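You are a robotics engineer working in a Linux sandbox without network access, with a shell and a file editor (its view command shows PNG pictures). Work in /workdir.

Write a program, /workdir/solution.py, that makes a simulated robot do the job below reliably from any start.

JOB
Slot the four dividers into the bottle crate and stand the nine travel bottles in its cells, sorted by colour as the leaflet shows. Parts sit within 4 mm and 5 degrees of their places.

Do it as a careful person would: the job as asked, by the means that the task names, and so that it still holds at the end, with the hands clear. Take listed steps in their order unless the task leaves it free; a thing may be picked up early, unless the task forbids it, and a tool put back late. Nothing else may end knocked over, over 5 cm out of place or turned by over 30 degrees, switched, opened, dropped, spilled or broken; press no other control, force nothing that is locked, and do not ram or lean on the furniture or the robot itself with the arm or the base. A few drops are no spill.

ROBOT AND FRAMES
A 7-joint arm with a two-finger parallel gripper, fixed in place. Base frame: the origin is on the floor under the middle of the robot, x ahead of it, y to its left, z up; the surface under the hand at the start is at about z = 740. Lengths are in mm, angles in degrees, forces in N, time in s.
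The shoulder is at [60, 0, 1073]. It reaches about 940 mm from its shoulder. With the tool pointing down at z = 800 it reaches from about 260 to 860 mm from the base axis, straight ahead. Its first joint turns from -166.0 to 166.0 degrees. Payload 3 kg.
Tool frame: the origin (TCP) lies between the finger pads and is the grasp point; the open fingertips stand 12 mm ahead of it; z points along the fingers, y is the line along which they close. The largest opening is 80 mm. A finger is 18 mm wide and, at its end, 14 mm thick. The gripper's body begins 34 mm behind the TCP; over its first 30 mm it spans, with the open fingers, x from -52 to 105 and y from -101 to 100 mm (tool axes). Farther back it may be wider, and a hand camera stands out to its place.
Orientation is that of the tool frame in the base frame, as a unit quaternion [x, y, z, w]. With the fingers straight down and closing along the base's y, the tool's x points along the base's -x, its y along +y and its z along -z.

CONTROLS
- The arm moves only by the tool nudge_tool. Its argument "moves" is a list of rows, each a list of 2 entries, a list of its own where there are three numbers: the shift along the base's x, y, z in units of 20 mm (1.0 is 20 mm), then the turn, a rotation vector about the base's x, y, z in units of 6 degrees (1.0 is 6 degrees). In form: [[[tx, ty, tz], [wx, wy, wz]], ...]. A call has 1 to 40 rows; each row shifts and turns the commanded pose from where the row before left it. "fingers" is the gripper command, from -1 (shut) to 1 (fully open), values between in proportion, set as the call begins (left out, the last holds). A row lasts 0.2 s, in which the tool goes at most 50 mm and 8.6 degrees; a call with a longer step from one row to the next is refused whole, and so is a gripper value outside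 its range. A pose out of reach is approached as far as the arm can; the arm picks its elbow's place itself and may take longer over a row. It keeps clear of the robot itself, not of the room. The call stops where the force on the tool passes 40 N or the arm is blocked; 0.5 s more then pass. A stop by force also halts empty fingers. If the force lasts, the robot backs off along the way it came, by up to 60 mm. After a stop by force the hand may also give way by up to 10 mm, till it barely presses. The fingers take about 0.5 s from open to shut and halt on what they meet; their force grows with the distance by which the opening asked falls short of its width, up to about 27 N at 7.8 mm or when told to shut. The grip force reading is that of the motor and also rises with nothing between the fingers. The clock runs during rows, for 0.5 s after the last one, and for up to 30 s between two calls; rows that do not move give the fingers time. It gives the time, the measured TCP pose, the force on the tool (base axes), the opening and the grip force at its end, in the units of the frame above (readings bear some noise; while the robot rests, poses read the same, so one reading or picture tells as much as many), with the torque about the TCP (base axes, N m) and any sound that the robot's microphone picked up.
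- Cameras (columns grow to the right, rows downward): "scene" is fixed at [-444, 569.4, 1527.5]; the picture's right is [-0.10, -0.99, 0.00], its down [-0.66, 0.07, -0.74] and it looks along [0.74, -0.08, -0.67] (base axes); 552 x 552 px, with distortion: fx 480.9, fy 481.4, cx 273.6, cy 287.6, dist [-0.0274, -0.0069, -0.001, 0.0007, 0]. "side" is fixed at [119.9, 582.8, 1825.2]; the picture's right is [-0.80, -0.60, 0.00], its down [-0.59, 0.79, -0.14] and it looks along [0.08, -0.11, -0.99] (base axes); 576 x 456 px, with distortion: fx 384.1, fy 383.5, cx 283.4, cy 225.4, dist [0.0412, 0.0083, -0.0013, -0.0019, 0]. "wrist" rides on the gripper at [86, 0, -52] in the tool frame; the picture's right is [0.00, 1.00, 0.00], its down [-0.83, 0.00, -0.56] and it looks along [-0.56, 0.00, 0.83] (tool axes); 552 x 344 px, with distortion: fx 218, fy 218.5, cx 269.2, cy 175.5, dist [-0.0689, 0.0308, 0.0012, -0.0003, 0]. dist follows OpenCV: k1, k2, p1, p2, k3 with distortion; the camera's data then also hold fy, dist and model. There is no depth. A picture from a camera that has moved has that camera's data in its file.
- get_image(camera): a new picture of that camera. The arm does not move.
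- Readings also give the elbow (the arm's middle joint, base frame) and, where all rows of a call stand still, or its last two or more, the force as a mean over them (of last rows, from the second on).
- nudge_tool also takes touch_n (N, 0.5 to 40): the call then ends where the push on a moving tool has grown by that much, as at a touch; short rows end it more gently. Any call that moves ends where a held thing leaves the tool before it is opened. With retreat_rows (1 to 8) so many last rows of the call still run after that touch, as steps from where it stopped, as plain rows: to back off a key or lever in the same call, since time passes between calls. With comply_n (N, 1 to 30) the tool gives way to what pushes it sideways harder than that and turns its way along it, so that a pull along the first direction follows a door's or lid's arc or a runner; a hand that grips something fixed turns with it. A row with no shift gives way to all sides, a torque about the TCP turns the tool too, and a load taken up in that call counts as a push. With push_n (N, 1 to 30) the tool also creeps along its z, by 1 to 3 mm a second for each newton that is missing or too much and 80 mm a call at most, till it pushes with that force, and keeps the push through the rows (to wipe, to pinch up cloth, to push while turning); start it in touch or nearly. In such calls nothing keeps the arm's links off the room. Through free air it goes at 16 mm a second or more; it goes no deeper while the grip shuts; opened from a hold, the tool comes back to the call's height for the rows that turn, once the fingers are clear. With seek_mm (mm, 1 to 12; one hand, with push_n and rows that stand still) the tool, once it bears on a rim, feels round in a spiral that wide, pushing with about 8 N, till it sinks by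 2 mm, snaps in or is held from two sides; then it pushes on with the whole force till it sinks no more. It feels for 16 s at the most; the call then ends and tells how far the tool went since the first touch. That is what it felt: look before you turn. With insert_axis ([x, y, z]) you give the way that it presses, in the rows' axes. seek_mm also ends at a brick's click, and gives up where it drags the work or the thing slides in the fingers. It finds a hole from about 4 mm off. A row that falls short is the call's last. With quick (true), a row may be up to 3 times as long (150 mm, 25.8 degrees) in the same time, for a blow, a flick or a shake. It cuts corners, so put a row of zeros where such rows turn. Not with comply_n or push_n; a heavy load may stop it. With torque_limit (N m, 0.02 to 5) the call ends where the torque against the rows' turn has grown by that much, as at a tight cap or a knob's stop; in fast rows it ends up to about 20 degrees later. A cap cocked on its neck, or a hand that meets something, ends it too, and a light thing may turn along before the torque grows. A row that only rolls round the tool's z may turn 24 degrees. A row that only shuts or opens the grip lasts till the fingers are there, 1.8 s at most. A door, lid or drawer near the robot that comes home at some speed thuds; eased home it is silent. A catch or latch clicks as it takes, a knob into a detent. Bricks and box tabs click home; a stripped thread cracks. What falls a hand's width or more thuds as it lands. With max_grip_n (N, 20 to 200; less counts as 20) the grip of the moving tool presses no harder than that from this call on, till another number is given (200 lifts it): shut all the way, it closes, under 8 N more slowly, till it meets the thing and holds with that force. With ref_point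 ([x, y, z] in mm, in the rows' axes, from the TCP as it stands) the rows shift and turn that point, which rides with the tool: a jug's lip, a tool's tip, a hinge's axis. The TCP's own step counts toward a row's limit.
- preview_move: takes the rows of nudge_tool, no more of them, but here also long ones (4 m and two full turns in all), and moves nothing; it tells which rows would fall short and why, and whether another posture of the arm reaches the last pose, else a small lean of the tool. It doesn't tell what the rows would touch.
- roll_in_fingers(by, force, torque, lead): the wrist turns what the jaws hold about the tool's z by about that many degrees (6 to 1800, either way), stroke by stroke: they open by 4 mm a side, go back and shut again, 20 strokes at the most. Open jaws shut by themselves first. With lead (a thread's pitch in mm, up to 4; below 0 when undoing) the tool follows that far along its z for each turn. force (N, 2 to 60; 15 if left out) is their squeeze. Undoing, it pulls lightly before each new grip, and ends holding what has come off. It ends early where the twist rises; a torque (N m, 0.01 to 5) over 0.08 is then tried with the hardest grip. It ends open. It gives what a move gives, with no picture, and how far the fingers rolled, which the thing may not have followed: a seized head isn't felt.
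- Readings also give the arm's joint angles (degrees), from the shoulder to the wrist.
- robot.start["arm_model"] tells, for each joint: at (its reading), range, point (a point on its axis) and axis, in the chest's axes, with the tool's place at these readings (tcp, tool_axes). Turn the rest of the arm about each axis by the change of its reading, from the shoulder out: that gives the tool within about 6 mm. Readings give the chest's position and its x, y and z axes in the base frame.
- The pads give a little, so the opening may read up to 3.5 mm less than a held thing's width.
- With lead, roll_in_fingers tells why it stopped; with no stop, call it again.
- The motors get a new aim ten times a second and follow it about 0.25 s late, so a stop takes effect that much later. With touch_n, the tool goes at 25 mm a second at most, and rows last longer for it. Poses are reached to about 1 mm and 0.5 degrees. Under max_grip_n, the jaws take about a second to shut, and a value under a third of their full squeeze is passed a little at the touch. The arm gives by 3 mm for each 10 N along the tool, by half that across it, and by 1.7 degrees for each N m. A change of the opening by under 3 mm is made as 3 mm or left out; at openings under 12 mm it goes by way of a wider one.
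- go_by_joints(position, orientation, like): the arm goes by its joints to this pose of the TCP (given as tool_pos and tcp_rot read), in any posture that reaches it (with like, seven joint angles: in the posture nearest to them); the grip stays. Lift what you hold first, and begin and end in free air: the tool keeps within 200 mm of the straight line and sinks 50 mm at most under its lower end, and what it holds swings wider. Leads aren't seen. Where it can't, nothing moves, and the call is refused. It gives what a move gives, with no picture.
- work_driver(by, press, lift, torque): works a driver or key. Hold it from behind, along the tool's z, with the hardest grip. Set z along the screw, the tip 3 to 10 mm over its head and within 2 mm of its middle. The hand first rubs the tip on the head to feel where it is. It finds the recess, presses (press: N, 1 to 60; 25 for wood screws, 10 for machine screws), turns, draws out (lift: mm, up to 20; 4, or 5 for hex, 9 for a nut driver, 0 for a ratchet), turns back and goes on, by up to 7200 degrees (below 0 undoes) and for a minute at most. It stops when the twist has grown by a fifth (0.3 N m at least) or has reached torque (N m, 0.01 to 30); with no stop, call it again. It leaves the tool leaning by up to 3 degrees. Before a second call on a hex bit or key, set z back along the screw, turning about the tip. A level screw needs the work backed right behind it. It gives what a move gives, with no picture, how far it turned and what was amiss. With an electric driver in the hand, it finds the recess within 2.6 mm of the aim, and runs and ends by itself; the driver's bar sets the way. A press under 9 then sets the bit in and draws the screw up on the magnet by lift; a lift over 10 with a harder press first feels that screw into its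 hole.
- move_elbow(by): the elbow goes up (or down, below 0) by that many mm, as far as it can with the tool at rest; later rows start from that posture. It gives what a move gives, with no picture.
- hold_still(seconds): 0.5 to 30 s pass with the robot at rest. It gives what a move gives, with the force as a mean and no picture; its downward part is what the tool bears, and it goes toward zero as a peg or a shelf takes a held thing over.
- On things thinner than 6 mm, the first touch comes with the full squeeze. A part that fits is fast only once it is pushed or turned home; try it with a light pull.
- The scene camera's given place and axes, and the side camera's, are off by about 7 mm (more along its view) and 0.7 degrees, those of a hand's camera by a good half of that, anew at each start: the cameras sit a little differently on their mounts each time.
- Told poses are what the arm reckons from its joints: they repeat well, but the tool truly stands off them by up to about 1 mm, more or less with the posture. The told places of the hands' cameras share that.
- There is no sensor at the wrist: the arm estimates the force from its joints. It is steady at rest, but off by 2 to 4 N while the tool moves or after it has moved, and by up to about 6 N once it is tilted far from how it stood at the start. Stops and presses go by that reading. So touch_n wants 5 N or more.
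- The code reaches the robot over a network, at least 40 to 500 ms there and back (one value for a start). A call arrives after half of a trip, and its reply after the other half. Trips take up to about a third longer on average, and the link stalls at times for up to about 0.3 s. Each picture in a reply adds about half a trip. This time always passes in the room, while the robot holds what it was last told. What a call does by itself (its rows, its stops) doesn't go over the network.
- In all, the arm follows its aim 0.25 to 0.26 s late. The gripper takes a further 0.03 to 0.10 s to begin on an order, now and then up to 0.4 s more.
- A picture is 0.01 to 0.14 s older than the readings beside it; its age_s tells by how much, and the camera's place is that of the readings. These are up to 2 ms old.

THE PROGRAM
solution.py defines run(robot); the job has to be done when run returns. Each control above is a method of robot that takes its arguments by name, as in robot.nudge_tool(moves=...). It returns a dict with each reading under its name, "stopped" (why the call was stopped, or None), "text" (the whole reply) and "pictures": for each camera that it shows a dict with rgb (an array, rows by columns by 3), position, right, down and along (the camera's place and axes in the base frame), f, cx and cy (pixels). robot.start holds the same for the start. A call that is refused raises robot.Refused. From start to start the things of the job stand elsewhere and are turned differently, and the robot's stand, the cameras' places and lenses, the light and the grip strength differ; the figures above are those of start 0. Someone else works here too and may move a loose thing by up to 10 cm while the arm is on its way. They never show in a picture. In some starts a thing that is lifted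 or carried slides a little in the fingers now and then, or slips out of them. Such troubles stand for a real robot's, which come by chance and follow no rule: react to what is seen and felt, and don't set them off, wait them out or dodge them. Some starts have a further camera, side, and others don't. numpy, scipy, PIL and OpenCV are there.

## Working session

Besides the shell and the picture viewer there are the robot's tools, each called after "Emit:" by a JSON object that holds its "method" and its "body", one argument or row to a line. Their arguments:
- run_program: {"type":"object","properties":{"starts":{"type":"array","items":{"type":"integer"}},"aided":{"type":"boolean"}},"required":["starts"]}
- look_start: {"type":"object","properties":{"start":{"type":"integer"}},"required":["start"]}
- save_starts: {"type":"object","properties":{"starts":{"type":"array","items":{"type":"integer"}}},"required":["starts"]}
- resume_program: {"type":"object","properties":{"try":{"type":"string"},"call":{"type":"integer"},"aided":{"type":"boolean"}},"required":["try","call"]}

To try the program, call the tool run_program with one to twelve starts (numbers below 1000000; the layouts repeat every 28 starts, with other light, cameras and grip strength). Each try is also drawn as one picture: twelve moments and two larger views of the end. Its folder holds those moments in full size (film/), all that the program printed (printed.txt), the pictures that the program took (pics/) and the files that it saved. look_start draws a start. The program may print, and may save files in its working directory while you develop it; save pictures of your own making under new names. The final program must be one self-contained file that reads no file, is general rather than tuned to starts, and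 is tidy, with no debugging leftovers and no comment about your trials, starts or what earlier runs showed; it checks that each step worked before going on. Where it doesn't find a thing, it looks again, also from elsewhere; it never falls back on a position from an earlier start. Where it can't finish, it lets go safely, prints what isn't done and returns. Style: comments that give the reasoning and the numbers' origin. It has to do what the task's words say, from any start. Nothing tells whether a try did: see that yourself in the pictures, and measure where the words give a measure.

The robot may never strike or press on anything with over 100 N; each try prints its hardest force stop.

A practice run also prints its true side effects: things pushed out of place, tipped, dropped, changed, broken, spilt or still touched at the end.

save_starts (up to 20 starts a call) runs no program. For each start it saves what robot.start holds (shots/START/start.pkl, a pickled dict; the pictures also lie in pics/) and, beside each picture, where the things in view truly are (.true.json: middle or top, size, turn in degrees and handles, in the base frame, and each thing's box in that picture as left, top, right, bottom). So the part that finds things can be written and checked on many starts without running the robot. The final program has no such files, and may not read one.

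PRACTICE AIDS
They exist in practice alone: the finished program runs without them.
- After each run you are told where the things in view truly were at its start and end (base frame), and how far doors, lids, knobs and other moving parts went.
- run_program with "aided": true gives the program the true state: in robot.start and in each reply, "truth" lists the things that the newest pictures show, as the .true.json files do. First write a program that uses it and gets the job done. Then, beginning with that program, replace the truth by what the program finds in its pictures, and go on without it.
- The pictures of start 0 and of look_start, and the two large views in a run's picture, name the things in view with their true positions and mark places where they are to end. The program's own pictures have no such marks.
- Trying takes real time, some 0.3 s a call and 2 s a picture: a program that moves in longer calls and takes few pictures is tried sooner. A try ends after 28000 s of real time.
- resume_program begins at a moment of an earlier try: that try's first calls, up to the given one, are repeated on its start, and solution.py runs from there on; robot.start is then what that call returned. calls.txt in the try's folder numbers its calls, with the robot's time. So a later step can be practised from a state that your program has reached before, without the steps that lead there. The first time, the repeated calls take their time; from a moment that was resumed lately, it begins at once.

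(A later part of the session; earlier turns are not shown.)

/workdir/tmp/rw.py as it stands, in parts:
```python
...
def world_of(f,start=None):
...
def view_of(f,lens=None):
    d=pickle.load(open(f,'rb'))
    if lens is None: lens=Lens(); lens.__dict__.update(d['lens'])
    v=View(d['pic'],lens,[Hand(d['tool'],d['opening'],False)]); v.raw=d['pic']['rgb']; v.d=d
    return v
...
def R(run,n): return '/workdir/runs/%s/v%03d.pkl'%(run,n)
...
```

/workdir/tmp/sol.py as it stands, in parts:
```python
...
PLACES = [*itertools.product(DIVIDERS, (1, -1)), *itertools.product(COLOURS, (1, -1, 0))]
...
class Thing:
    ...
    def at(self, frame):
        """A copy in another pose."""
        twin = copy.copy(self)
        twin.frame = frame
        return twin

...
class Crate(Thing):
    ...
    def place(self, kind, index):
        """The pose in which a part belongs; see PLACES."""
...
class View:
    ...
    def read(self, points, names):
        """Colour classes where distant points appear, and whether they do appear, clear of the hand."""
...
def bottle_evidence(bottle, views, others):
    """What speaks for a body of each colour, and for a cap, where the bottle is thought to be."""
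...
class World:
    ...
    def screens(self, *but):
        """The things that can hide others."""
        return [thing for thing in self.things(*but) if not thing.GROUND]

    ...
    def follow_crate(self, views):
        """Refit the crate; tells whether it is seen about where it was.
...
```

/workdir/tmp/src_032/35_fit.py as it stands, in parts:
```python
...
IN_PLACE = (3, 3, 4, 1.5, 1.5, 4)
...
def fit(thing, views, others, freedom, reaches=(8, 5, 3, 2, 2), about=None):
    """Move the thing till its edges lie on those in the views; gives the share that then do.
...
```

```bash
cd /workdir && cat src/70_world.py src/75_scout.py
```

```text
# ---------------------------------------------------------------------------- keeping track of things

class World:
    """Where everything is, as last seen."""

    def __init__(self):
        self.lens = Lens()
        self.table = self.crate = self.leaflet = None
        self.boards, self.racks = [], []
        self.loose = []                 # parts that are neither in their places nor in the hand
        self.placed = {}                # parts by their entries in PLACES
        self.held = self.grip = None    # the part in the hand, and the grip on it as last seen
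        self.doubts = Counter()         # how often a glance did not find a thing where it should be

    def things(self, *but):
        everything = [self.crate, self.leaflet, *self.boards, *self.racks, *self.loose, *self.placed.values()]
        return [thing for thing in everything if thing and thing not in but]

    def screens(self, *but):
        """The things that can hide others."""
        return [thing for thing in self.things(*but) if not thing.GROUND]

    def undone(self):
        return [place for place in PLACES if place not in self.placed]

    def missing(self):
        """How many parts of each kind are not accounted for."""
        counts = Counter(kind for kind, _ in PLACES)
        counts.subtract(part.kind for part in [*self.loose, *self.placed.values(), self.held] if part)
        return counts

    def remove(self, part):
        self.loose = [other for other in self.loose if other is not part]
        self.placed = {place: other for place, other in self.placed.items() if other is not part}

    def in_crate(self, part):
        x, y, _ = np.abs(apply(inverse(self.crate.frame), part.position))
        return x < Crate.HALF_X and y < Crate.HALF_Y

    def on_board(self, part):
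        return any(board.bears(part) for board in self.boards)

    def is_bare(self, point):
        """Whether the table under a point has neither a board nor the crate on it."""
        return all(thing.distance(np.r_[point[:2], thing.position[2] + 1]) > 0 for thing in [self.crate, *self.boards])

    def sits_in(self, part, place):
        """Whether a part is down in that place. Grooves and cells then hold it as nearly as the job asks."""
        off = inverse(self.crate.place(*place)) @ part.frame
        turned = abs(wrap(heading(off[:3, 0]), 180))
        return np.linalg.norm(off[:2, 3]) < 8 and abs(off[2, 3]) < 4 and tilt_of(off) < 7 and turned < 15

    def settle(self, part):
        """Note a loose part that sits in a place of its kind, or else set it square on what it stands or lies on.

        Either is known better than a fit can tell.
        """
        for place in self.undone():
            if place[0] == part.kind and self.sits_in(part, place):
                self.remove(part)
                self.placed[place], part.frame = part, self.crate.place(*place)
                return
        floor = self.table.height + (Crate.FLOOR if self.in_crate(part) else Board.HEIGHT * self.on_board(part))
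        height, middle, yaw = floor + part.STANDING, part.skin.mean(0), heading(part.frame[:3, 0])
        if tilt_of(part.frame) < (10 if isinstance(part, Divider) else 5) and abs(part.position[2] - height) < 5:
            part.frame = upright(*part.position[:2], height, yaw)
        elif isinstance(part, Divider) and abs(part.frame[2, 1]) > np.cos(np.radians(5)) and middle[2] < floor + 4.5:
            part.frame = part.flat_on(np.r_[middle[:2], floor], yaw, np.sign(part.frame[2, 1]))

    def put_crate(self, frame):
        """What is in the crate goes with it."""
        self.crate.frame = frame
        for place, part in self.placed.items():
            part.frame = self.crate.place(*place)

    def follow_crate(self, views):
        """Refit the crate; tells whether it is seen about where it was.

        A wide search can take a wall's inner edge for its outer one, so it has to beat a narrow one.
        """
        fits = []
        for reaches in ((3, 2, 2), (8, 5, 3, 2, 2)):
            crate = self.crate.at(self.crate.frame)
            fits.append((fit(crate, views, self.screens(self.crate), NUDGED, reaches), crate.frame))
        share, frame = max(fits, key=itemgetter(0))
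        if share >= 0.5:
            self.put_crate(frame)
        return share >= 0.5

    def find_fixtures(self, views):
        """The table, the crate, the boards and the leaflet; tells whether the first two were found."""
        self.table = self.table or find_table(views)
        if not self.table:
            return False
        low, high, height = self.table.low - 40, self.table.high + 40, self.table.height
        if not (self.crate and self.follow_crate(views)):
            crate = find_crate(views, Plan(low, high, 4.0), height)
            if not crate or fit(crate, views, (), SLIDING if self.crate else (30, 30, 5, 0.001, 0.001, 20)) < 0.25:
                return False
            if self.crate:
                facing = crate.frame[:3, 0] @ self.crate.frame[:3, 0] > 0
                self.put_crate(crate.frame @ turn(Z, 0 if facing else 180))
                self.follow_crate(views)
            else:
                self.crate = crate
        self.boards = find_boards(views, Plan(low, high, 6.0), height) or self.boards
        self.leaflet = find_leaflet(views, Plan(low, high, 6.0), height) or self.leaflet
        for thing in self.boards + [self.leaflet] * bool(self.leaflet):
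            fit(thing, views, [self.crate], SLIDING)
        return True

    def confirm(self, part, views):
        """Refit a part in several views; tells whether it is there."""
        screens, inside = self.screens(part), part.stands and self.in_crate(part)
        if inside:
            freedom = IN_PLACE
        elif isinstance(part, Divider):
            freedom = IN_RACK if part.stands else NEARBY
        else:
            freedom = UPRIGHT if tilt_of(part.frame) < 3 else NEARBY
        share = fit(part, views, screens, freedom, (6, 4, 3, 2))
        if isinstance(part, Bottle):
            if inside:      # little more than its cap is seen
                return share > 0.35 and bottle_evidence(part, views, screens)["cap"] > 0.3
            return is_borne(part, self.table, screens) and bottle_quality(part, share, views, screens) > 0.35
        if not part.stands:
            return share * plate_quality(part, views, screens) > 0.25
        # One that is caught halfway down its grooves still has its ends right, which is up to half of its edges.
        return share * divider_quality(part, views, screens) > 0.12 and (share > 0.55 or not inside)

    def review(self, views):
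        """Strike off the placed parts that are not seen in their places, unless a fallen part lies over them.

        Bottles hide the dividers, but prove them.
        """
        bottles = {place: part for place, part in self.placed.items() if isinstance(part, Bottle)}
        for place, part in list((bottles or self.placed).items()):
            covered = any(other.distance(part.skin).min() < 10 for other in self.loose if not other.stands)
            if not (covered or self.confirm(part, views) and self.sits_in(part, place)):
                self.remove(part)
            part.frame = self.crate.place(*place)

    def measure(self, place, views):
        """Where in its cell a placed bottle stands; as the crate is fitted in the same views, their errors cancel."""
        twin = self.placed[place].at(self.crate.place(*place))
        share = fit(twin, views, self.screens(self.placed[place]), SEATED, (6, 4, 3, 2))
        return twin.frame if share > 0.5 else self.crate.place(*place)

    def search_grooves(self, views):
        """A divider that slips over its place may fall right into it."""
        for place in self.undone():
            if place[0] in DIVIDERS and self.missing()[place[0]]:
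                divider = Divider(self.crate.place(*place), place[0])
                if self.confirm(divider, views) and self.sits_in(divider, place):
                    self.placed[place] = divider.at(self.crate.place(*place))

    def search_cells(self, views):
        """A bottle that has got into a cell shows little but its cap; what is missing helps to tell its colour."""
        for place in self.undone():
            colours = [colour for colour in COLOURS if self.missing()[colour]]
            bottle = place[0] in COLOURS and colours and Bottle(self.crate.place(*place), None)
            if bottle and all(part.distance(bottle.position) > 0 for part in self.loose):
                seen = bottle_evidence(bottle, views, self.screens())
                bottle = Bottle(bottle.frame, max(colours, key=seen.get))
                if seen["cap"] > 0.5 and self.confirm(bottle, views) and self.sits_in(bottle, place):
                    self.loose.append(bottle)

    def find_parts(self, views):
        """Drop the parts that are no longer where they were, and search for all that are missing."""
        dividers = [thing for thing in self.things() if isinstance(thing, Divider) and thing.stands]
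        for view in views:
            view.set_apart(self.crate)
            view.keep_to_table(self.table, self.leaflet, dividers)
        self.loose = [part for part in self.loose if self.confirm(part, views)]
        if any(self.missing()[kind] for kind in COLOURS):
            self.loose += find_standing_bottles(views, self.table, self.missing(), self.screens())
        # The dividers have a board to themselves, so the one with fewer bottles comes first.
        bottles = [part for part in self.loose if isinstance(part, Bottle)]
        for board in sorted(self.boards, key=lambda board: sum(map(board.bears, bottles))):
            if any(self.missing()[kind] for kind in DIVIDERS):
                self.loose += find_dividers(views, board, self.missing(), self.screens())
        self.search_grooves(views)
        for group in [(colour,) for colour in COLOURS] + [DIVIDERS]:
            kinds = [kind for kind in self.missing().elements() if kind in group]
            if kinds:
                self.loose += find_fallen_parts(views, self.table, kinds, self.screens())
        if self.placed:
            self.search_cells(views)
        for part in self.loose:
            self.settle(part)
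        self.review(views)

    def doubt(self, thing, name):
        """A doubt that surveys have twice found groundless is not raised again."""
        self.doubts[thing] += 1
        if self.doubts[thing] <= 2:
            raise Trouble(f"{name} is no longer where it was")

    def watch(self, view):
        """Raise Trouble if the picture shows bare ground where a bottle or the crate should be."""
        view.set_apart(self.crate)
        for bottle in self.loose:
            if isinstance(bottle, Bottle):
                seen = bottle_evidence(bottle, [view], self.screens())
                if seen["cap"] < -0.1 and seen[bottle.colour] < 0.05 or seen[bottle.colour] < -0.3:
                    self.doubt(bottle, f"a {bottle.name}")
        shares = poll([view], self.crate.rim, ["table", "wood"], self.screens(self.crate))
        if shares["table"].sum() > max(4, 0.4 * shares["wood"].sum()):
            self.doubt(self.crate, "the crate")


# ---------------------------------------------------------------------------- getting about and looking

class Scout:
    """Takes the hand about at carrying height, and takes the pictures."""

    RINGS = ((350, 15), (520, 22), (680, 15))    # for a survey: the TCP's distance from the shoulder, and its lean
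    SWEEP, WIDEST = 22.0, 100.0                  # degrees between its pictures, and from straight ahead at most

    def __init__(self, arm, world, planner):
        self.arm, self.world, self.planner = arm, world, planner
        self.way_out = []           # poses through which the hand gets back to carrying height
        self.azimuths = None
        self.calibrated = self.oriented = False

    def free_radius(self):
        """How far out the hand can swing round. Only the leaflet is high enough to be in a held part's way."""
        if not (self.world.held and self.world.leaflet):
            return FAR
        skin = self.world.leaflet.skin
        high = skin[skin[:, 2] > self.world.table.height + CARRY - 2 * Bottle.HALF - 30]
        return np.clip(np.linalg.norm(high[:, :2] - self.arm.model.shoulder[:2], axis=1).min() - 110, 350, FAR)

    def rise(self):
        """Get back to carrying height the way the hand came."""
        way, self.way_out = self.way_out, []
        height = (self.world.table.height if self.world.table else NOMINAL_TABLE) + CARRY
        last = way[-1] if way else self.arm.aim
        way.append(self.arm.model.drawn_in(last, max(height, last[2, 3]), self.free_radius()))
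        if max(gap_between(self.arm.aim, way[-1])) > 2 and not self.arm.attempt(*way):
            self.arm.move(way[-1])

    def go_over(self, frame):
        """Go to a pose at carrying height."""
        self.rise()
        gate = self.arm.model.drawn_in(frame, frame[2, 3], self.free_radius())
        self.arm.travel(gate)
        if gap_between(gate, frame)[0] > 1:
            self.arm.move(frame)

    def look(self, masked=True):
        """A picture; unless `masked`, the held part is not hidden from the fits."""
        picture, held = self.arm.robot.get_image(camera="wrist")["pictures"]["wrist"], self.world.held
        riders = [Hand(self.arm.tool, self.arm.opening, whole=False)]
        if held:
            held.frame = self.arm.tool @ inverse(self.world.grip.held)
            riders += [held.at(held.frame)] * masked
        return View(picture, self.world.lens, riders)

    def look_at_held(self):
        """Measure how the part lies in the fingers.

        Its height and tilt there are known better from the grip than a picture tells, so it is only
        taken to have slid or swung where that fits clearly better.
        """
        view, part, tool = self.look(masked=False), self.world.held, self.arm.tool
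        screens, best = self.world.screens(), part.at(part.frame)
        best_score = fit(best, [view], screens, GRIPPED[type(part)], (8, 5, 3, 2), about=tool)
        slips = lattice((0, 8, -8, 16, -16), [0], (0, 8, 16, 24, -8), [0], (0, 8, -8), [0])    # a fit bridges 4 mm
        for slip in sorted(slips, key=np.linalg.norm):
            if best_score > 0.82 - 0.005 * np.linalg.norm(slip):
                break
            guess = part.at(tool @ step_pose(slip) @ inverse(tool) @ part.frame)
            share = fit(guess, [view], screens, SLID[type(part)], (12, 8, 5, 3, 2), about=tool)
            score = share - 0.1 - 0.004 * sum(gap_between(part.frame, guess.frame))
            if score > best_score:
                best, best_score = guess, score
        if best_score < 0.3:
            raise Trouble(f"the {part.name} lies strangely in the fingers")
        part.frame = best.frame
        self.world.grip = self.world.grip._replace(held=inverse(part.frame) @ tool)
        view.riders.append(best)
        return view

    def ring_point(self, azimuth, radius, height):
        out = radius * np.array([np.cos(np.radians(azimuth)), np.sin(np.radians(azimuth))])
        return np.r_[self.arm.model.shoulder[:2] + out, height]

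    def look_from(self, azimuth, radius, lean, yaw=0.0):
        self.go_over(pointing_down(self.ring_point(azimuth, radius, NOMINAL_TABLE + CARRY + 10), azimuth + yaw, lean))
        return self.look()

    def sweep(self):
        """Pictures along the first ring, to either side for as long as the table goes on."""
        start = heading(self.arm.tool[:3, 3] - self.arm.model.shoulder)
        views = {start: self.look_from(start, *self.RINGS[0])}
        for step in (-self.SWEEP, self.SWEEP):
            azimuth = start
            while abs(azimuth + step) < self.WIDEST:
                wedge = lattice(azimuth + step * np.linspace(1, 2.2, 8), range(300, 900, 20), [NOMINAL_TABLE])
                ahead = np.array([self.ring_point(*at) for at in wedge])
                if poll([views[azimuth]], ahead, ["table"])["table"].mean() < 0.06:
                    break
                azimuth += step
                views[azimuth] = self.look_from(azimuth, *self.RINGS[0])
        self.azimuths = sorted(views)
        return list(views.values())

    def look_round(self, yaw):
        """Pictures of the whole table from rings round the robot; with a yaw, from between the usual places.

        A held part stays over the table, by a bottle's length inside its edge.
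        """
        views = [] if self.azimuths else self.sweep()
        for radius, lean in self.RINGS[bool(views):]:
            radius = min(radius, self.free_radius())
            here = heading(self.arm.tool[:3, 3] - self.arm.model.shoulder)
            backward = abs(self.azimuths[0] - here) > abs(self.azimuths[-1] - here)
            for azimuth in self.azimuths[::-1 if backward else 1]:
                spot = self.ring_point(azimuth + yaw / 5, radius, 0)
                if not self.world.held or self.world.table.inset(spot[None])[0] > Bottle.HALF * 2:
                    views.append(self.look_from(azimuth + yaw / 5, radius, lean, yaw))
        return views

    def look_at(self, point, yaw, lean, height):
        """A picture with the point 9 degrees over its middle, clear of the fingers; None if out of reach."""
        frame = pointing_down((0, 0, height), yaw, lean)
        eye, ray = apply(frame, Hand.CAMERA), frame[:3, :3] @ (-0.42, 0, 0.91)
        frame = shift(*(point - eye - ray * (point[2] - eye[2]) / ray[2])) @ frame
        room = self.planner.room()
        way = [frame, room.over(frame)]
        if not (room.reaches(way) and room.clears(Hand(frame, Hand.WIDEST), way, 15)):
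            return None
        self.go_over(way[-1])
        self.way_out = way[1:]
        self.arm.move(frame)
        return self.look()

    def look_at_crate(self, angles, height):
        """Pictures of the crate, for pairs of the tool's yaw from the crate's side and its lean."""
        crate = self.world.crate
        outward = heading(crate.position - self.arm.model.shoulder)
        front = outward + wrap(heading(crate.frame[:3, 1]) - outward, 180)
        top = apply(crate.frame, (0, 0, Crate.HEIGHT))
        views = [self.look_at(top, front + yaw, lean, crate.position[2] + height) for yaw, lean in angles]
        return [view for view in views if view]

    def survey(self):
        """Find everything anew; what is not found is looked for from other places as well."""
        world, views = self.world, []
        if not world.held:
            self.rise()
            self.arm.set_fingers(Hand.WIDEST)
        for yaw in (0, -45, 45):
            views += self.look_round(yaw)
            if not world.find_fixtures(views):
                continue
            if not self.calibrated:
                close = self.look_at_crate(((-60, 0), (0, 25), (90, 0), (90, 25), (0, 0)), 210)
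                self.calibrated = len(close) > 2 and calibrate(world.lens, world.crate, close, ()) > 0.6
                world.table.height = world.crate.position[2]
                views += close
                world.find_fixtures(views)
            world.find_parts(views)
            self.oriented = self.oriented or face_label(world.crate, views, world.screens(world.crate))
            if self.calibrated and self.oriented and not +world.missing():
                return
        if not (world.crate and self.calibrated and self.oriented):
            raise Trouble("the crate or its label was not found")
```

```bash
cd /workdir && cat src/80_job.py src/00_head.py
```

```text
# ---------------------------------------------------------------------------- the job

# For lowering a part: how far over its seat it first meets something, by how much its foot may
# then be off along and across it, and where to try next (x, y, yaw) if it lands on a rim.
Entry = namedtuple("Entry", "height play search")
GROOVE_SEARCH = ((0, 0, 0), *lattice([0], both(0.8), [0]), *lattice(both(1.2), (0, 0.8, -0.8), [0]),
                 *lattice([0], [0], both(0.5)), *lattice([0], both(1.6), [0]), *lattice(both(2.4), [0], [0]))
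CELL_SEARCH = ((0, 0, 0), (0, 0, 0), (3, 0, 0), (-3, 0, 0), (0, 2.5, 0), (0, -2.5, 0))
ENTRIES = {"long": Entry(Crate.HEIGHT - Crate.FLOOR, (0.5, 0.4), GROOVE_SEARCH),    # grooves leave 0.7 mm a side
           "short": Entry(Divider.HEIGHT, (0.5, 0.4), GROOVE_SEARCH),
           **dict.fromkeys(COLOURS, Entry(Divider.HEIGHT, (1.5, 1.5), CELL_SEARCH))}    # cells leave 3 mm a side


class Job:
    """Looks, plans one move, makes it and checks it, till all places are filled."""

    STEPS = 60          # the job takes 13 moves, and up to 4 more for each fallen bottle
    OFF_CENTRE = 2.9    # the job's 4 mm, less twice the error of the measurement

    def __init__(self, robot):
        self.arm, self.world = Arm(robot), World()
        self.planner = Planner(self.arm.model, self.world)
        self.scout = Scout(self.arm, self.world, self.planner)
        self.sure = False           # whether the world is known well enough to plan in it
        self.reseated = Counter()   # by place

    def refit(self, part, views):
        """Follow a resting part over the table. A few views do not tell its height and tilt well."""
        screens, racked = self.world.screens(part), isinstance(part, Divider) and part.stands
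        freedom, about = (IN_RACK, None) if racked else (RESTING, pose(part.position))
        fit(part, views, screens, freedom, (12, 8, 5, 3, 2), about)
        still_there = fit(part.at(part.frame), views[-1:], screens, freedom, (2,), about) > 0.5
        if not still_there or racked and divider_quality(part, views, screens) < 0.2:
            raise Trouble(f"the {part.name} is no longer where it was")
        if part in self.world.loose:
            self.world.settle(part)

    def approach(self, move):
        """Look from aside, then from near, and bring the fingers to the part; tells whether the plan still held."""
        world, arm, scout, part, grip = self.world, self.arm, self.scout, move.part, move.grip
        room, views = self.planner.room(part, tight=True), []
        scout.go_over(room.beside(room.empty_way(part.frame @ grip.frame)[1]))
        arm.set_fingers(move.opening)
        for stage in (1, 0):
            views.append(scout.look())
            world.watch(views[-1])
            self.refit(part, views)
            way = room.empty_way(part.frame @ grip.frame)
            # From aside a part is placed only to some 5 mm, so the last stretch is judged from near.
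            if not (room.passes(way[1:], move.opening) if stage else room.admits(part, way[0], move.opening)):
                return False
            arm.move(way[stage + 1])
            scout.way_out = way[stage + 1:]
            # A fingertip may find the ground, or a rack's rail, a little early.
            if not arm.feel(way[stage]) and gap_between(arm.tool, way[0])[0] > 6:
                raise Trouble(f"the hand met something on its way to the {part.name}")
        return True

    def drag(self, move):
        arm = self.arm
        if arm.feel(shift(z=-12) @ arm.aim):
            raise Trouble(f"the fingers did not find the {move.part.name}")
        arm.attempt(shift(*(move.goal.frame[:3, 3] - move.part.position)) @ arm.aim, pace=0.15, push_n=arm.TOUCH)
        self.scout.way_out = [shift(z=BACK_OFF) @ arm.aim]
        self.world.remove(move.part)
        self.sure = False

    def pick(self, move):
        world, arm, part, grip = self.world, self.arm, move.part, move.grip
        # A divider's edges are 3 mm thick, so the fingertips go well past them or else press on what it lies on.
        pressed = grip.width == Divider.HEIGHT and not arm.feel(arm.aim @ shift(z=10))
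        if pressed:
            arm.attempt(*[arm.aim] * 4, push_n=arm.TOUCH)
        arm.grip()
        if not (arm.holding and grip.width - 7 < arm.opening < grip.width + 4):     # the pads give by 3.5 mm
            arm.set_fingers(move.opening)
            raise Trouble(f"the fingers missed the {part.name}")
        # The pads centre the part between them; along them it stays as the tool's real pose has met it.
        off = inverse(part.frame @ grip.frame) @ arm.tool
        held = grip.held @ shift(x=off[0, 3], z=off[2, 3]) @ turn(Y, rotation_vector(off)[1])
        if isinstance(part, Divider) and part.stands and world.on_board(part):
            world.racks.append(Rack(part))
        world.remove(part)
        world.held, world.grip = part, grip._replace(held=held)
        self.planner.parked.discard(part)
        self.scout.way_out = self.planner.room().laden_way(arm.aim)[1:]
        arm.attempt(shift(z=25) @ arm.aim, pace=0.1)
        if arm.stopped:
            raise Trouble(arm.stopped)
        if pressed:     # the commanded pose has crept; in free air it is the measured one again
            arm.aim = arm.tool

    def aim_held(self, frame):
        """The pose to command so that the held part comes to a frame, allowing for the arm's present error."""
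        return frame @ self.world.grip.held @ inverse(self.arm.tool) @ self.arm.aim

    def set_aside(self, goal):
        """Carry the held part to a free spot, low over the table if there is a way, and set it down by feel."""
        world, arm, scout, part = self.world, self.arm, self.scout, self.world.held
        room, tool = self.planner.room(tight=True), goal.frame @ world.grip.held
        shortcut = scout.way_out and room.shortcut(part, world.grip, shift(z=-25) @ arm.aim, tool)
        if shortcut:
            scout.way_out = []
            arm.move(shortcut[0], pace=0.3)
            for frame in shortcut[:0:-4][::-1]:
                arm.travel(frame)
        else:
            scout.go_over(room.over(tool))
        scout.way_out = room.laden_way(tool)[1:]
        world.watch(scout.look())
        way = [tool] if shortcut else [scout.way_out[0], tool]
        if not arm.feel(*way) and gap_between(arm.tool, tool)[0] > 30:      # it may have slid down a little
            raise Trouble(f"the {part.name} met something on its way down")

    def carry(self, goal):
        """Bring the held part over its place; gives the goal, revised for how the part then lies in the fingers."""
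        world, scout, part = self.world, self.scout, self.world.held
        scout.go_over(self.planner.room().over(goal.frame @ world.grip.held))
        view = scout.look_at_held()
        world.watch(view)
        if not world.follow_crate([view]) and view.sees(world.crate.rim)[1].mean() > 0.2:
            world.doubt(world.crate, "the crate")
        room = self.planner.room(tight=True)
        for other in self.planner.place_goals(goal.place):
            if gap_between(other.frame, goal.frame)[1] < 90 and room.can_leave(part, world.grip, other):
                scout.way_out = room.laden_way(other.frame @ world.grip.held)[1:]
                self.arm.move(scout.way_out[-1])
                return other
        raise Trouble(f"the {part.name} has shifted in the fingers")

    def lower(self, goal):
        """Bring the held part down into its place, steering by pictures that show both it and the crate.

        The camera's errors then cancel. Where the part lands on a rim, it is lifted and tried a little to the side.
        """
        world, arm, part = self.world, self.arm, self.world.held
        entry, in_crate = ENTRIES[part.kind], inverse(world.crate.frame) @ goal.frame
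        hover = entry.height + 6 - goal.drop
        # A part this near its seat is past all rims. Once it has slid in the fingers, its height is not known better.
        near = max(4.0, 12 - goal.drop)

        def target(height, offset=(0, 0, 0)):
            return shift(z=height) @ world.crate.frame @ in_crate @ upright(*offset[:2], 0, offset[2])

        def look():
            world.follow_crate([self.scout.look_at_held()])     # where bottles hide the crate, it stays as it was seen

        def foot_off(frame):
            return apply(inverse(frame) @ part.frame, part.foot) - part.foot

        if not arm.feel(*(target(height) @ world.grip.held for height in (90, hover + 12))):
            raise Trouble(f"the {part.name} met something on its way down")
        # A touch turns a divider that is held far from its middle, so it is not tried for long.
        for offset in entry.search[:3 if abs(world.grip.held[0, 3]) > 30 else None]:
            for _ in range(4):
                arm.settle(self.aim_held(target(hover, offset)))
                look()
                if np.all(np.abs(foot_off(target(hover, offset))[:, :2]) < entry.play):
                    break
            seat = self.aim_held(target(0, offset))
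            arm.feel(seat)
            if isinstance(part, Bottle) and gap_between(arm.tool, seat)[0] < near:
                return
            # A part that has slid down in the fingers is home before the hand is, and a
            # divider with one end on the rim swings in them with too little force to be felt.
            look()
            heights = foot_off(target(0))[:, 2]
            if heights.max() < near:
                return
            arm.move(shift(z=hover + 4 - heights.min()) @ arm.aim, pace=0.3)
        raise Trouble(f"the {part.name} did not go down into its place")

    def release(self):
        world, arm, part = self.world, self.arm, self.world.held
        arm.set_fingers(world.grip.width + RELEASE)
        world.held = None
        world.loose.append(part)
        self.scout.way_out = self.planner.room().empty_way(arm.aim)[1:]
        arm.attempt(self.scout.way_out.pop(0), pace=0.3)

    def check_centring(self, places, views):
        """A cell has more play than the job allows: a bottle that stands too far to one side is to be set in again."""
        world = self.world
        for place in places:
            if place[0] in COLOURS and self.reseated[place] < 2:
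                part, frame = world.placed[place], world.measure(place, views)
                if gap_between(frame, part.frame)[0] > self.OFF_CENTRE:
                    self.reseated[place] += 1
                    world.remove(part)
                    world.loose.append(part.at(frame))

    def check(self, part, goal):
        """See from near, and from higher up and aside, that a part has stayed where it was let go."""
        world, arm, scout = self.world, self.arm, self.scout
        part.frame = shift(z=-goal.drop) @ goal.frame
        arm.set_fingers(60)
        views = [scout.look()]
        scout.way_out.append(self.planner.room(tight=True).beside(scout.way_out[-1]))
        scout.rise()
        views.append(scout.look())
        screens = world.screens(part)
        stayed = fit(part, views, screens, IN_PLACE, (10, 6, 4, 3, 2)) > 0.3
        # Edge-on, pictures hardly tell a divider's height and tilt, so in the crate it is also looked at face-on.
        if stayed and goal.place and isinstance(part, Divider):
            for view in scout.look_at_crate([(0 if part.kind == "long" else 90, 0)], 230):
                stayed = fit(part, [view], screens, IN_PLACE, (6, 4, 3, 2)) > 0.6
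        if not stayed:
            raise Trouble(f"the {part.name} has not stayed where it was put")
        world.settle(part)
        if goal.place in world.placed:
            world.follow_crate(views)
            self.check_centring([goal.place], views)
        elif goal.place:
            raise Trouble(f"the {part.name} does not sit in its place")
        elif part.stands:
            self.planner.parked.add(part)

    def put(self, goal):
        part = self.world.held
        if goal.place:
            goal = self.carry(goal)
            self.lower(goal)
        else:
            self.set_aside(goal)
        self.release()
        self.check(part, goal)

    def make(self, move):
        self.planner.failures.append((move.part.position, move.grip.frame))
        try:
            if not self.approach(move):
                return
            if not move.grip.width:
                return self.drag(move)
            self.pick(move)
        except Trouble:
            self.world.remove(move.part)    # it is searched for afresh, as it may have been seen wrongly
            raise
        self.put(move.goal)
        self.planner.failures.pop()

    def let_go(self):
        """Set the held part down by feel on a free spot, however it lies in the fingers."""
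        spots = self.planner.room().free_spots(self.arm.tool[:3, 3])
        if not spots:
            raise Trouble("the table has no free spot")
        _, x, y, azimuth = spots[0]
        over = pointing_down((x, y, self.world.table.height + CARRY), azimuth)
        self.scout.go_over(over)
        self.arm.feel(shift(z=20 - CARRY) @ over)
        self.world.held.frame = self.arm.tool @ inverse(self.world.grip.held)
        self.release()

    def level_held(self, goal):
        """Stand the held divider on the table, where it settles level in the loosened fingers, and grip it anew."""
        arm, part = self.arm, self.world.held
        self.set_aside(goal)
        arm.set_fingers(12)
        part.frame = shift(z=-goal.drop) @ goal.frame
        grips = [grip for grip in divider_grips(part.kind) if grip.cost == 0]
        grip = min(grips, key=lambda grip: gap_between(arm.tool, part.frame @ grip.frame)[1])
        arm.move(part.frame @ grip.frame, pace=0.15)
        self.pick(Move(0, part, grip, 12, goal))

    def go_on_with_held(self, place, setbacks):
        """After a setback, try the place again, with a divider once it is levelled.

        A bottle that fails twice more is put aside, to be gripped anew.
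        """
        divider = isinstance(self.world.held, Divider)
        goal = setbacks <= 4 and self.planner.goal_for_held(place if setbacks <= 2 and not divider else None)
        if goal and divider:
            self.level_held(goal)
            goal = self.planner.goal_for_held(place)
        if not goal or divider and not goal.place:
            self.let_go()
            raise Trouble("a part had to be set down")
        self.put(goal)

    def inspect(self):
        """A close look at the bottles in the crate; tells whether all places are then well filled."""
        world, filled = self.world, len(self.world.placed)
        views = self.scout.look_at_crate(((0, 25), (-60, 0), (60, 15)), CARRY - 40)
        world.follow_crate(views)
        world.review(views)
        if len(world.placed) < filled:
            raise Trouble("a bottle is not seen in its place")
        self.check_centring(list(world.placed), views)
        return not world.undone()

    def reorient(self):
        """Survey the table. A bottle that is found to have fallen into its cell may stand anywhere in it."""
        world, undone = self.world, self.world.undone()
        self.scout.survey()
        self.sure = True
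        if not world.held and any(place in world.placed and place[0] in COLOURS for place in undone):
            self.inspect()

    def work(self):
        world, setbacks = self.world, 0
        fruitless = Counter()       # by kind: how often no move was found
        for _ in range(self.STEPS):
            try:
                if not self.sure:
                    self.reorient()
                if not world.undone() and self.inspect():
                    return
                # A bottle that cannot be had may come to light once the others are out of the way.
                place = min(world.undone(), key=lambda place: place[0] in COLOURS and fruitless[place[0]] // 2)
                if fruitless[place[0]] >= 4:
                    return
                if world.held:
                    self.go_on_with_held(place, setbacks)
                    continue
                move, setbacks = self.planner.choose(place), 0
                if not move:
                    fruitless[place[0]] += 1
                    raise Trouble(f"no way was found to fetch a {place[0]} part")
                self.make(move)
            except (Trouble, self.arm.robot.Refused) as trouble:
                print(f"Looking again: {trouble}.")
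                self.sure, setbacks = False, setbacks + 1
                if not self.arm.holding:
                    world.held = None
                if setbacks > 8:
                    return

    def finish(self):
        """Leave the hand empty and clear of everything."""
        try:
            if self.world.held:
                self.let_go()
            self.scout.rise()
        except (Trouble, self.arm.robot.Refused) as trouble:
            print(f"The hand could not be cleared: {trouble}.")


def run(robot):
    job = Job(robot)
    job.work()
    job.finish()
    undone = [kind + (" divider" if kind in DIVIDERS else " bottle") for kind, _ in job.world.undone()]
    if undone:
        print(f"Not in place: {', '.join(undone)}.")
"""Slot the four dividers into the bottle crate and stand the nine bottles in its cells.

The program keeps a 3-D model of everything on the table and fits it to pictures of the
wrist camera. It looks again before every grip and after every step, and takes its next
step from what it has seen, so that moved, slipped and fallen things are dealt with in the
same way as those that lie about at the start.

Lengths are in mm, angles in degrees, forces in N. A pose is a 4 x 4 matrix in the base frame.
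The robot's sizes come from its description, those of the things from measuring them in pictures.
A "share" is the part of a model's visible edges that lies within a pixel of an edge in the
pictures: 0.8 or more for a right pose in plain view, and less where the thing is far or in clutter.
"""
import copy
import functools
import itertools
from collections import Counter, namedtuple
from operator import itemgetter

import cv2
import numpy as np
from scipy import ndimage
from scipy.spatial import ConvexHull
from scipy.spatial.transform import Rotation

# The leaflet: long dividers, short dividers, then one colour of bottle after the other,
# each in its column, from left to right as seen from the crate's labelled side.
DIVIDERS = ("long", "short")
COLOURS = ("pink", "teal", "orange")
# The places in the order of filling. A finger does not fit between two bottles, so a column's
# middle cell comes last: until then it has room for a finger.
PLACES = [*itertools.product(DIVIDERS, (1, -1)), *itertools.product(COLOURS, (1, -1, 0))]

NOMINAL_TABLE = 740.0   # from the robot's description; measured anew on the crate


class Trouble(Exception):
    """A step did not go as planned; the program looks again and plans anew."""
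```

```bash
cd /workdir && cat tmp/a35.py; cat tmp/rw.py; cat tmp/sm.py; cat tmp/ed.py; cat build.py; ls runs | tail -30
```

```text
import os; os.environ['OMP_NUM_THREADS']=os.environ['OPENBLAS_NUM_THREADS']='1'
from rw import *
import re
out=[]
for f in sorted(glob.glob('/workdir/runs/0[23]*/trace.txt'))[int(sys.argv[1])::2]:
    run=f.split('/')[-2]; t=open(f).read()
    S=[(int(a),int(b)) for a,b in re.findall(r"survey from v(\d+)(?:(?!survey from).)*?surveyed to v(\d+)",t,re.S)]; k=0
    for a,b in S:
        try: w,d=world_of(R(run,b))
        except Exception: continue
        if sum(pl[0] in DIVIDERS for pl in w.placed)<4 or k>=3: continue
        k+=1
        V=[view_of(R(run,i),w.lens) for i in range(a,min(b,a+15))]
        for v in V: v.set_apart(w.crate)
        T=[t for v in V for t in v.d['truth'] if 'bottle' in t['name'] and 'crate' not in t['name']]
        for pl in PLACES[4:]:
            fr=w.crate.place(*pl); real=[t for t in T if np.linalg.norm(fr[:3,3]-t['centre'])<8]
            own=[p for p in [*w.loose,*w.placed.values()] if np.linalg.norm(p.position-fr[:3,3])<10]
            col=real[0]['name'].split()[0] if real else None
            bt=Bottle(fr,col or 'pink'); s=fit(bt,V,w.screens(*own),IN_PLACE,(6,4,3,2)); e=bottle_evidence(bt,V,w.screens(*own))
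            out.append((run,b,pl,col,s,e['cap'],e[col] if col else max(e[c] for c in COLOURS)))
pickle.dump(out,open('a35_%s.pkl'%sys.argv[1],'wb'))
"""rebuild a world from a saved view"""
from dev import *
START=pickle.load(open('/workdir/shots/12/start.pkl','rb')) if glob.glob('/workdir/shots/12/start.pkl') else None
def world_of(f,start=None):
    d=pickle.load(open(f,'rb')); w=World(); w.lens.__dict__.update(d['lens'])
    for c,k,fr in d['things']:
        if c=='Crate': w.crate=Crate(fr)
        elif c=='Leaflet': w.leaflet=Leaflet(fr)
        elif c=='Board': w.boards.append(Board(fr))
        elif c=='Rack': w.racks.append(Rack(Divider(fr@shift(z=70),'short')))
        else: w.loose.append((Bottle if c=='Bottle' else Divider)(fr,k))
    for p in list(w.loose):
        for pl in PLACES:
            if pl[0]==p.kind and w.crate and w.sits_in(p,pl): w.loose.remove(p); w.placed[pl]=p; break
    w.table=d.get('table') and Table(d['table'][0])
    if w.table: w.table.height=d['table'][1]
    return w,d
def view_of(f,lens=None):
    d=pickle.load(open(f,'rb'))
    if lens is None: lens=Lens(); lens.__dict__.update(d['lens'])
    v=View(d['pic'],lens,[Hand(d['tool'],d['opening'],False)]); v.raw=d['pic']['rgb']; v.d=d
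    return v
def mk(c,k,fr): return {'Crate':Crate,'Leaflet':Leaflet,'Board':Board}[c](fr) if k is None else (Bottle if c=='Bottle' else Divider)(fr,k)
def truth_part(d,kind,near):
    T=[t for t in d['truth'] if kind in t['name']]
    return min(T,key=lambda t:np.linalg.norm(np.array(t['centre'])-near))
def R(run,n): return '/workdir/runs/%s/v%03d.pkl'%(run,n)
def crop(v,im,p,half=(110,110),scale=2):
    c=(v.project(np.array([p],float))[0][0]*scale).astype(int); h=np.array(half)*scale
    c=np.clip(c,h,np.array(im.shape[1::-1])-h); return im[c[1]-h[1]:c[1]+h[1],c[0]-h[0]:c[0]+h[0]]
"""compact summary of runs: one token per move, troubles spelled out"""
import sys,re,glob
for pat in sys.argv[1:]:
  for d in sorted(glob.glob('/workdir/runs/'+pat+'*')):
    out=[]; cells={}
    for l in open(d+'/trace.txt'):
        c=re.search(r' c(\d+) ',l); c=c and c.group(1)
        if ' MOVE ' in l:
            m=re.search(r"\) (\w+) \[.*?\] tilt (\d+) grip .* w (\d+) .*lean (\S+) -> (None|\('\w+', (-?\d)\)).*tilt (\d+) d(\d+)",l)
            k,t,w,le,pl,row,t2,dr=m.groups()
            out.append('%s%s%s%s%s'%(k[0],row if row else '~' if w=='0' else '*' if int(t2)<8 else '_','x' if 44<int(w)<51 else 'E' if w=='70' else '','(t%s)'%t if int(t)>8 else '','d'+dr if int(dr)>2 else ''))
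        elif 'NOMOVE' in l: out.append('NOMOVE')
        elif 'PRINT' in l and 'no way was' not in l and 'injected' not in l: out.append('\n     c%s[%s]'%(c,l.split('PRINT ')[1].replace('Looking again: ','').replace('is no longer where it was','GONE').replace('the part slipped out of the fingers','SLIP').strip()[:70]))
        elif 'surveyed' in l:
            m=re.search(r'to v(\d+) (\{.*?\}).*boards (\d) (\w+) (.*)',l); out.append('<v%s%s%s%s%s>'%(m[1],m[2].replace('{}',''),'' if m[3]=='2' else ' b'+m[3],'' if m[4]=='True' else ' NOLEAF',re.sub(r"[()'\[\], ]|ink|eal|range",'',m[5]).join('  ').rstrip()))
        elif 'refused' in l: out.append('REFUSED')
        elif '! nudge' in l: out.append('!' if 'TOUCH' in l else '\n     c%s!!%s'%(c,l.split('nudge_tool')[1][:50]))
        elif '! go_by' in l: out.append('!!go')
        elif ' held ' in l:
            v=[float(x) for x in re.search(r'd \[(.*?)\]',l)[1].split()]
            if max(map(abs,v[:3]))>4 or max(map(abs,v[3:]))>4: out.append('slid(c%s %.0f,%.0f,r%.0f,%.0f)'%(c,v[0],v[2],v[4],v[5]))
        elif 'CELL' in l:
            m=re.search(r"CELL \('(\w)\w+', (-?\d)\) \((\S+),(\S+)\) yaw (\S+)",l); cells[m[1]+m[2]]=((float(m[3])**2+float(m[4])**2)**.5,abs(float(m[5])))
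        elif 'Traceback' in l: out.append('CRASH')
        elif ' END' in l: out.append('END %ss'%l.split()[0])
    print(d.split('/')[-1],' '.join(out),'| off %.1f yaw %.1f'%tuple(max(v[i] for v in cells.values()) for i in (0,1)) if cells else '')
def sub(p,a,b):
    p='/workdir/src/'+p+'.py'; s=open(p).read(); assert s.count(a)==1,(p,s.count(a),a); open(p,'w').write(s.replace(a,b))
def between(p,a,b,new):
    p='/workdir/src/'+p+'.py'; s=open(p).read(); i=s.index(a); j=s.index(b,i) if b else len(s); open(p,'w').write(s[:i]+new+s[j:])
import glob,sys
s=''.join(open(f).read() for f in sorted(glob.glob('/workdir/src/*.py')))
s=s.rstrip()+'\n'
open('/workdir/tmp/sol.py','w').write(s)
if len(sys.argv)>1:
    if sys.argv[1]=='dev': s+=open('/workdir/tmp/devtail.py').read()
    open('/workdir/solution.py','w').write(s)
print(s.count('\n'),'lines')
026_start395
026_start400
026_start403
026_start412
026_start414
026_start417
027_start403
027_start417
028_start423
028_start431
028_start432
028_start441
028_start445
028_start473
029_start453
029_start459
029_start464
029_start466
029_start470
029_start475
030_start459
031_start466
032_start476
032_start479
032_start483
032_start485
032_start487
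032_start492
032_start494
032_start501
```

```bash
cd /workdir/tmp && cat > a36.py <<'EOF'
import os; os.environ['OMP_NUM_THREADS']=os.environ['OPENBLAS_NUM_THREADS']='1'
from rw import *
import re
out=[]
for f in sorted(glob.glob('/workdir/runs/0[23][2-9]*/trace.txt'))[int(sys.argv[1])::2]:
    run=f.split('/')[-2]; t=open(f).read()
    if 'Not in place' in t or ' END' not in t: continue
    n=max(int(x[-7:-4]) for x in glob.glob('/workdir/runs/%s/v*.pkl'%run))
    try: w,d=world_of(R(run,n))
    except Exception as e: continue
    if len(w.placed)<13: continue
    V=[view_of(R(run,i),w.lens) for i in range(n-2,n+1)]
    w.follow_crate(V)
    r=[]
    for pl in PLACES[4:]:
        p=w.placed[pl]; bt=p.at(w.crate.place(*pl)); S=w.screens(p)
        s=fit(bt,V,S,IN_PLACE,(6,4,3,2)); e=bottle_evidence(bt,V,S)
        r.append((s*e['cap'],s,e['cap']))
    print(run,n,np.round(min(r),2),np.round(np.min(r,0),2),flush=True)
EOF
(python3 a36.py 0 > o1.txt 2>&1 & python3 a36.py 1 > o2.txt 2>&1; wait); cat o1.txt o2.txt; cat ../src/35_fit.py
```

```text
022_start316 183 [0.77 0.85 0.91] [0.77 0.85 0.89]
022_start319 189 [0.75 0.83 0.91] [0.75 0.83 0.91]
022_start322 112 [0.71 0.79 0.9 ] [0.71 0.79 0.89]
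022_start325 145 [0.78 0.87 0.9 ] [0.78 0.87 0.9 ]
023_start328 123 [0.74 0.82 0.9 ] [0.74 0.81 0.9 ]
023_start330 185 [0.8  0.91 0.88] [0.8  0.9  0.88]
023_start334 143 [0.75 0.83 0.91] [0.75 0.83 0.88]
025_start353 144 [0.76 0.83 0.91] [0.76 0.83 0.9 ]
025_start357 146 [0.78 0.86 0.91] [0.78 0.86 0.91]
027_start417 145 [0.77 0.85 0.9 ] [0.77 0.85 0.9 ]
032_start479 122 [0.72 0.8  0.91] [0.72 0.8  0.86]
032_start485 227 [0.66 0.8  0.83] [0.66 0.8  0.8 ]
032_start492 158 [0.79 0.87 0.91] [0.79 0.87 0.89]
022_start317 157 [0.76 0.89 0.85] [0.76 0.86 0.85]
022_start321 108 [0.75 0.83 0.91] [0.75 0.83 0.89]
022_start323 156 [0.8  0.88 0.91] [0.8  0.88 0.89]
023_start327 127 [0.7  0.79 0.88] [0.7  0.79 0.88]
023_start329 134 [0.69 0.76 0.91] [0.69 0.76 0.84]
023_start332 108 [0.81 0.89 0.9 ] [0.81 0.89 0.9 ]
023_start335 103 [0.72 0.8  0.9 ] [0.72 0.8  0.9 ]
025_start344 155 [0.72 0.8  0.91] [0.72 0.8  0.91]
025_start356 323 [0.78 0.86 0.91] [0.78 0.86 0.91]
032_start476 238 [0.76 0.86 0.89] [0.76 0.86 0.87]
032_start483 162 [0.73 0.81 0.91] [0.73 0.81 0.91]
032_start487 111 [0.77 0.85 0.91] [0.77 0.85 0.9 ]
032_start494 131 [0.69 0.77 0.9 ] [0.69 0.77 0.9 ]
# ---------------------------------------------------------------------------- fitting shapes to edges

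# How far a fit may move a thing, as standard deviations along and about the thing's own axes.
NEARBY = (10, 10, 10, 8, 8, 15)
UPRIGHT = (10, 10, 4, 0.3, 0.3, 15)
SLIDING = (30, 30, 0.01, 0.001, 0.001, 20)
NUDGED = (10, 10, 0.01, 0.001, 0.001, 5)
IN_RACK = (30, 30, 0.5, 3, 0.1, 20)     # a divider may lean by some 3 degrees between its rails
IN_PLACE = (3, 3, 4, 1.5, 1.5, 4)
SEATED = (3, 3, 0.3, 0.2, 0.2, 4)
# These count in the base's and in the tool's axes. Flat pads fix a part sideways; along them it can slide and swing.
RESTING = (10, 10, 1, 0.5, 0.5, 15)
GRIPPED = {Divider: (3, 0.8, 0.8, 0.1, 0.2, 0.3), Bottle: (1.5, 0.7, 0.3, 0.2, 0.2, 3)}
SLID = {Divider: (4, 0.8, 3, 0.1, 2, 0.3), Bottle: (3, 0.7, 3, 0.5, 1, 3)}


def match_edges(thing, view, others, reach):
    """Pair the thing's visible edges with those in the picture, up to `reach` pixels away.

    Gives the points (base frame), how many pixels each moves across its edge for a mm along
    the base's axes, the pixels it is off, and the edges' clarity and colour class.
    """
    eye = view.eye
    spacing = np.clip(np.linalg.norm(thing.position - eye) / 50, 2.5, 8)
    groups = thing.edges(apply(inverse(thing.frame), eye), spacing)
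    if reach > 5:   # from afar, edges with no colour to tell them by are too easily mixed up
        groups = [group for group in groups if group[2]]
    points = apply(thing.frame, np.vstack([group[0] for group in groups]))
    directions = np.vstack([group[1] for group in groups]) @ thing.frame[:3, :3].T
    colours = np.concatenate([np.full(len(group[0]), group[2] or "") for group in groups])
    # Points are drawn toward the eye a little, so that what touches the thing does not hide it.
    lifted = points + 3 * unit(eye - points)
    pixels, visible = view.sees(lifted, [other for other in others if other is not thing], 1.0)
    visible[visible] = ~thing.hides(eye, lifted[visible], -0.7)
    points, directions, pixels, colours = points[visible], directions[visible], pixels[visible], colours[visible]
    rates = (view.project(points[:, None] + 0.1 * np.eye(3))[0] - pixels[:, None]) / 0.1
    normals = unit(np.einsum("ni,nij->nj", directions, rates))[:, ::-1] * [1, -1]
    off, clarity = np.zeros(len(points)), np.zeros(len(points))
    for colour in set(colours):
        same = colours == colour
        off[same], clarity[same] = view.find_edges(pixels[same], normals[same], reach, colour)
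    return points, np.einsum("nij,nj->ni", rates, normals), off, clarity, colours


def influence(frame, points, rates):
    """How the pixels follow a small shift and turn along a frame's own axes."""
    lever = np.radians(np.cross(points - frame[:3, 3], rates))
    return np.c_[rates @ frame[:3, :3], lever @ frame[:3, :3]]


def edge_weights(off, clarity, reach):
    """Wrong pairings are many, so their pull falls off fast beyond a third of the reach."""
    return clarity / (1 + (off / max(0.5, reach / 3)) ** 2) ** 2


def fit(thing, views, others, freedom, reaches=(8, 5, 3, 2, 2), about=None):
    """Move the thing till its edges lie on those in the views; gives the share that then do.

    It is held to its pose as loosely as `freedom` says, along and about the axes of the frame `about` or its own.
    """
    handle = about = thing.frame if about is None else about
    mount = inverse(about) @ thing.frame
    # Two more unknowns take up the haze of body and cap, which would else be taken for a change in distance.
    stiffness = np.diag(1 / np.square(np.r_[freedom, 1, 1]))
    step, share = np.zeros(8), 0.0
    for reach in reaches:
        matches = [match_edges(thing, view, others, reach) for view in views]
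        if sum(len(match[0]) for match in matches) < len(step):
            return 0.0
        points, rates, off, clarity, colours = (np.concatenate(column) for column in zip(*matches))
        haze = thing.HAZE * np.linalg.norm(rates, axis=1) + 0.3     # and 0.3 pixels of blur
        rows = np.c_[influence(handle, points, rates), haze * np.isin(colours, COLOURS), haze * (colours == "neutral")]
        strayed = inverse(about) @ handle
        strayed = np.r_[strayed[:3, 3], rotation_vector(strayed), 0, 0]
        step[:6] = 0
        for _ in range(4):
            weighted = rows.T * edge_weights(off - rows @ step, clarity, reach)
            step = np.linalg.solve(weighted @ rows + stiffness, weighted @ off - stiffness @ strayed)
        handle = handle @ step_pose(step[:6])
        thing.frame = handle @ mount
        share = np.mean((np.abs(off - rows @ step) < 1.0) & (clarity > 0.1))
    return share


def calibrate(lens, crate, views, others):
    """Find the wrist camera's true place from views of the crate with the tool turned about.

    The unknowns are the camera's place on its mount (told to about 4 mm and 0.4 degrees), the
    crate's place on the level table, and a small error of the arm for each view.
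    """
    spread = np.r_[[4] * 3, [0.5] * 3, 30, 30, 10, 0.001, 0.001, 20, ([0.3] * 3 + [0.03] * 3) * len(views)]
    for reach in (14, 10, 6, 4, 3, 2, 2):
        blocks, offs, clarities = [], [], []
        for index, view in enumerate(views):
            points, rates, off, clarity, _ = match_edges(crate, view, others, reach)
            block = np.zeros((len(points), len(spread)))
            block[:, :6] = block[:, 12 + 6 * index:18 + 6 * index] = -influence(view.frame, points, rates)
            block[:, 6:12] = influence(crate.frame, points, rates)
            blocks.append(block), offs.append(off), clarities.append(clarity)
        rows, off, clarity = np.vstack(blocks), np.concatenate(offs), np.concatenate(clarities)
        strayed = np.r_[lens.correction[:3, 3], rotation_vector(lens.correction), np.zeros(len(spread) - 6)]
        step = np.zeros(len(spread))
        for _ in range(4):
            weighted = rows.T * 4 * edge_weights(off - rows @ step, clarity, reach)
            step = np.linalg.solve(weighted @ rows + np.diag(spread ** -2), weighted @ off - strayed / spread ** 2)
        lens.correction = lens.correction @ step_pose(step[:6])
        crate.frame = crate.frame @ step_pose(step[6:12])
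    return np.mean((np.abs(off - rows @ step) < 1.0) & (clarity > 0.1))
```

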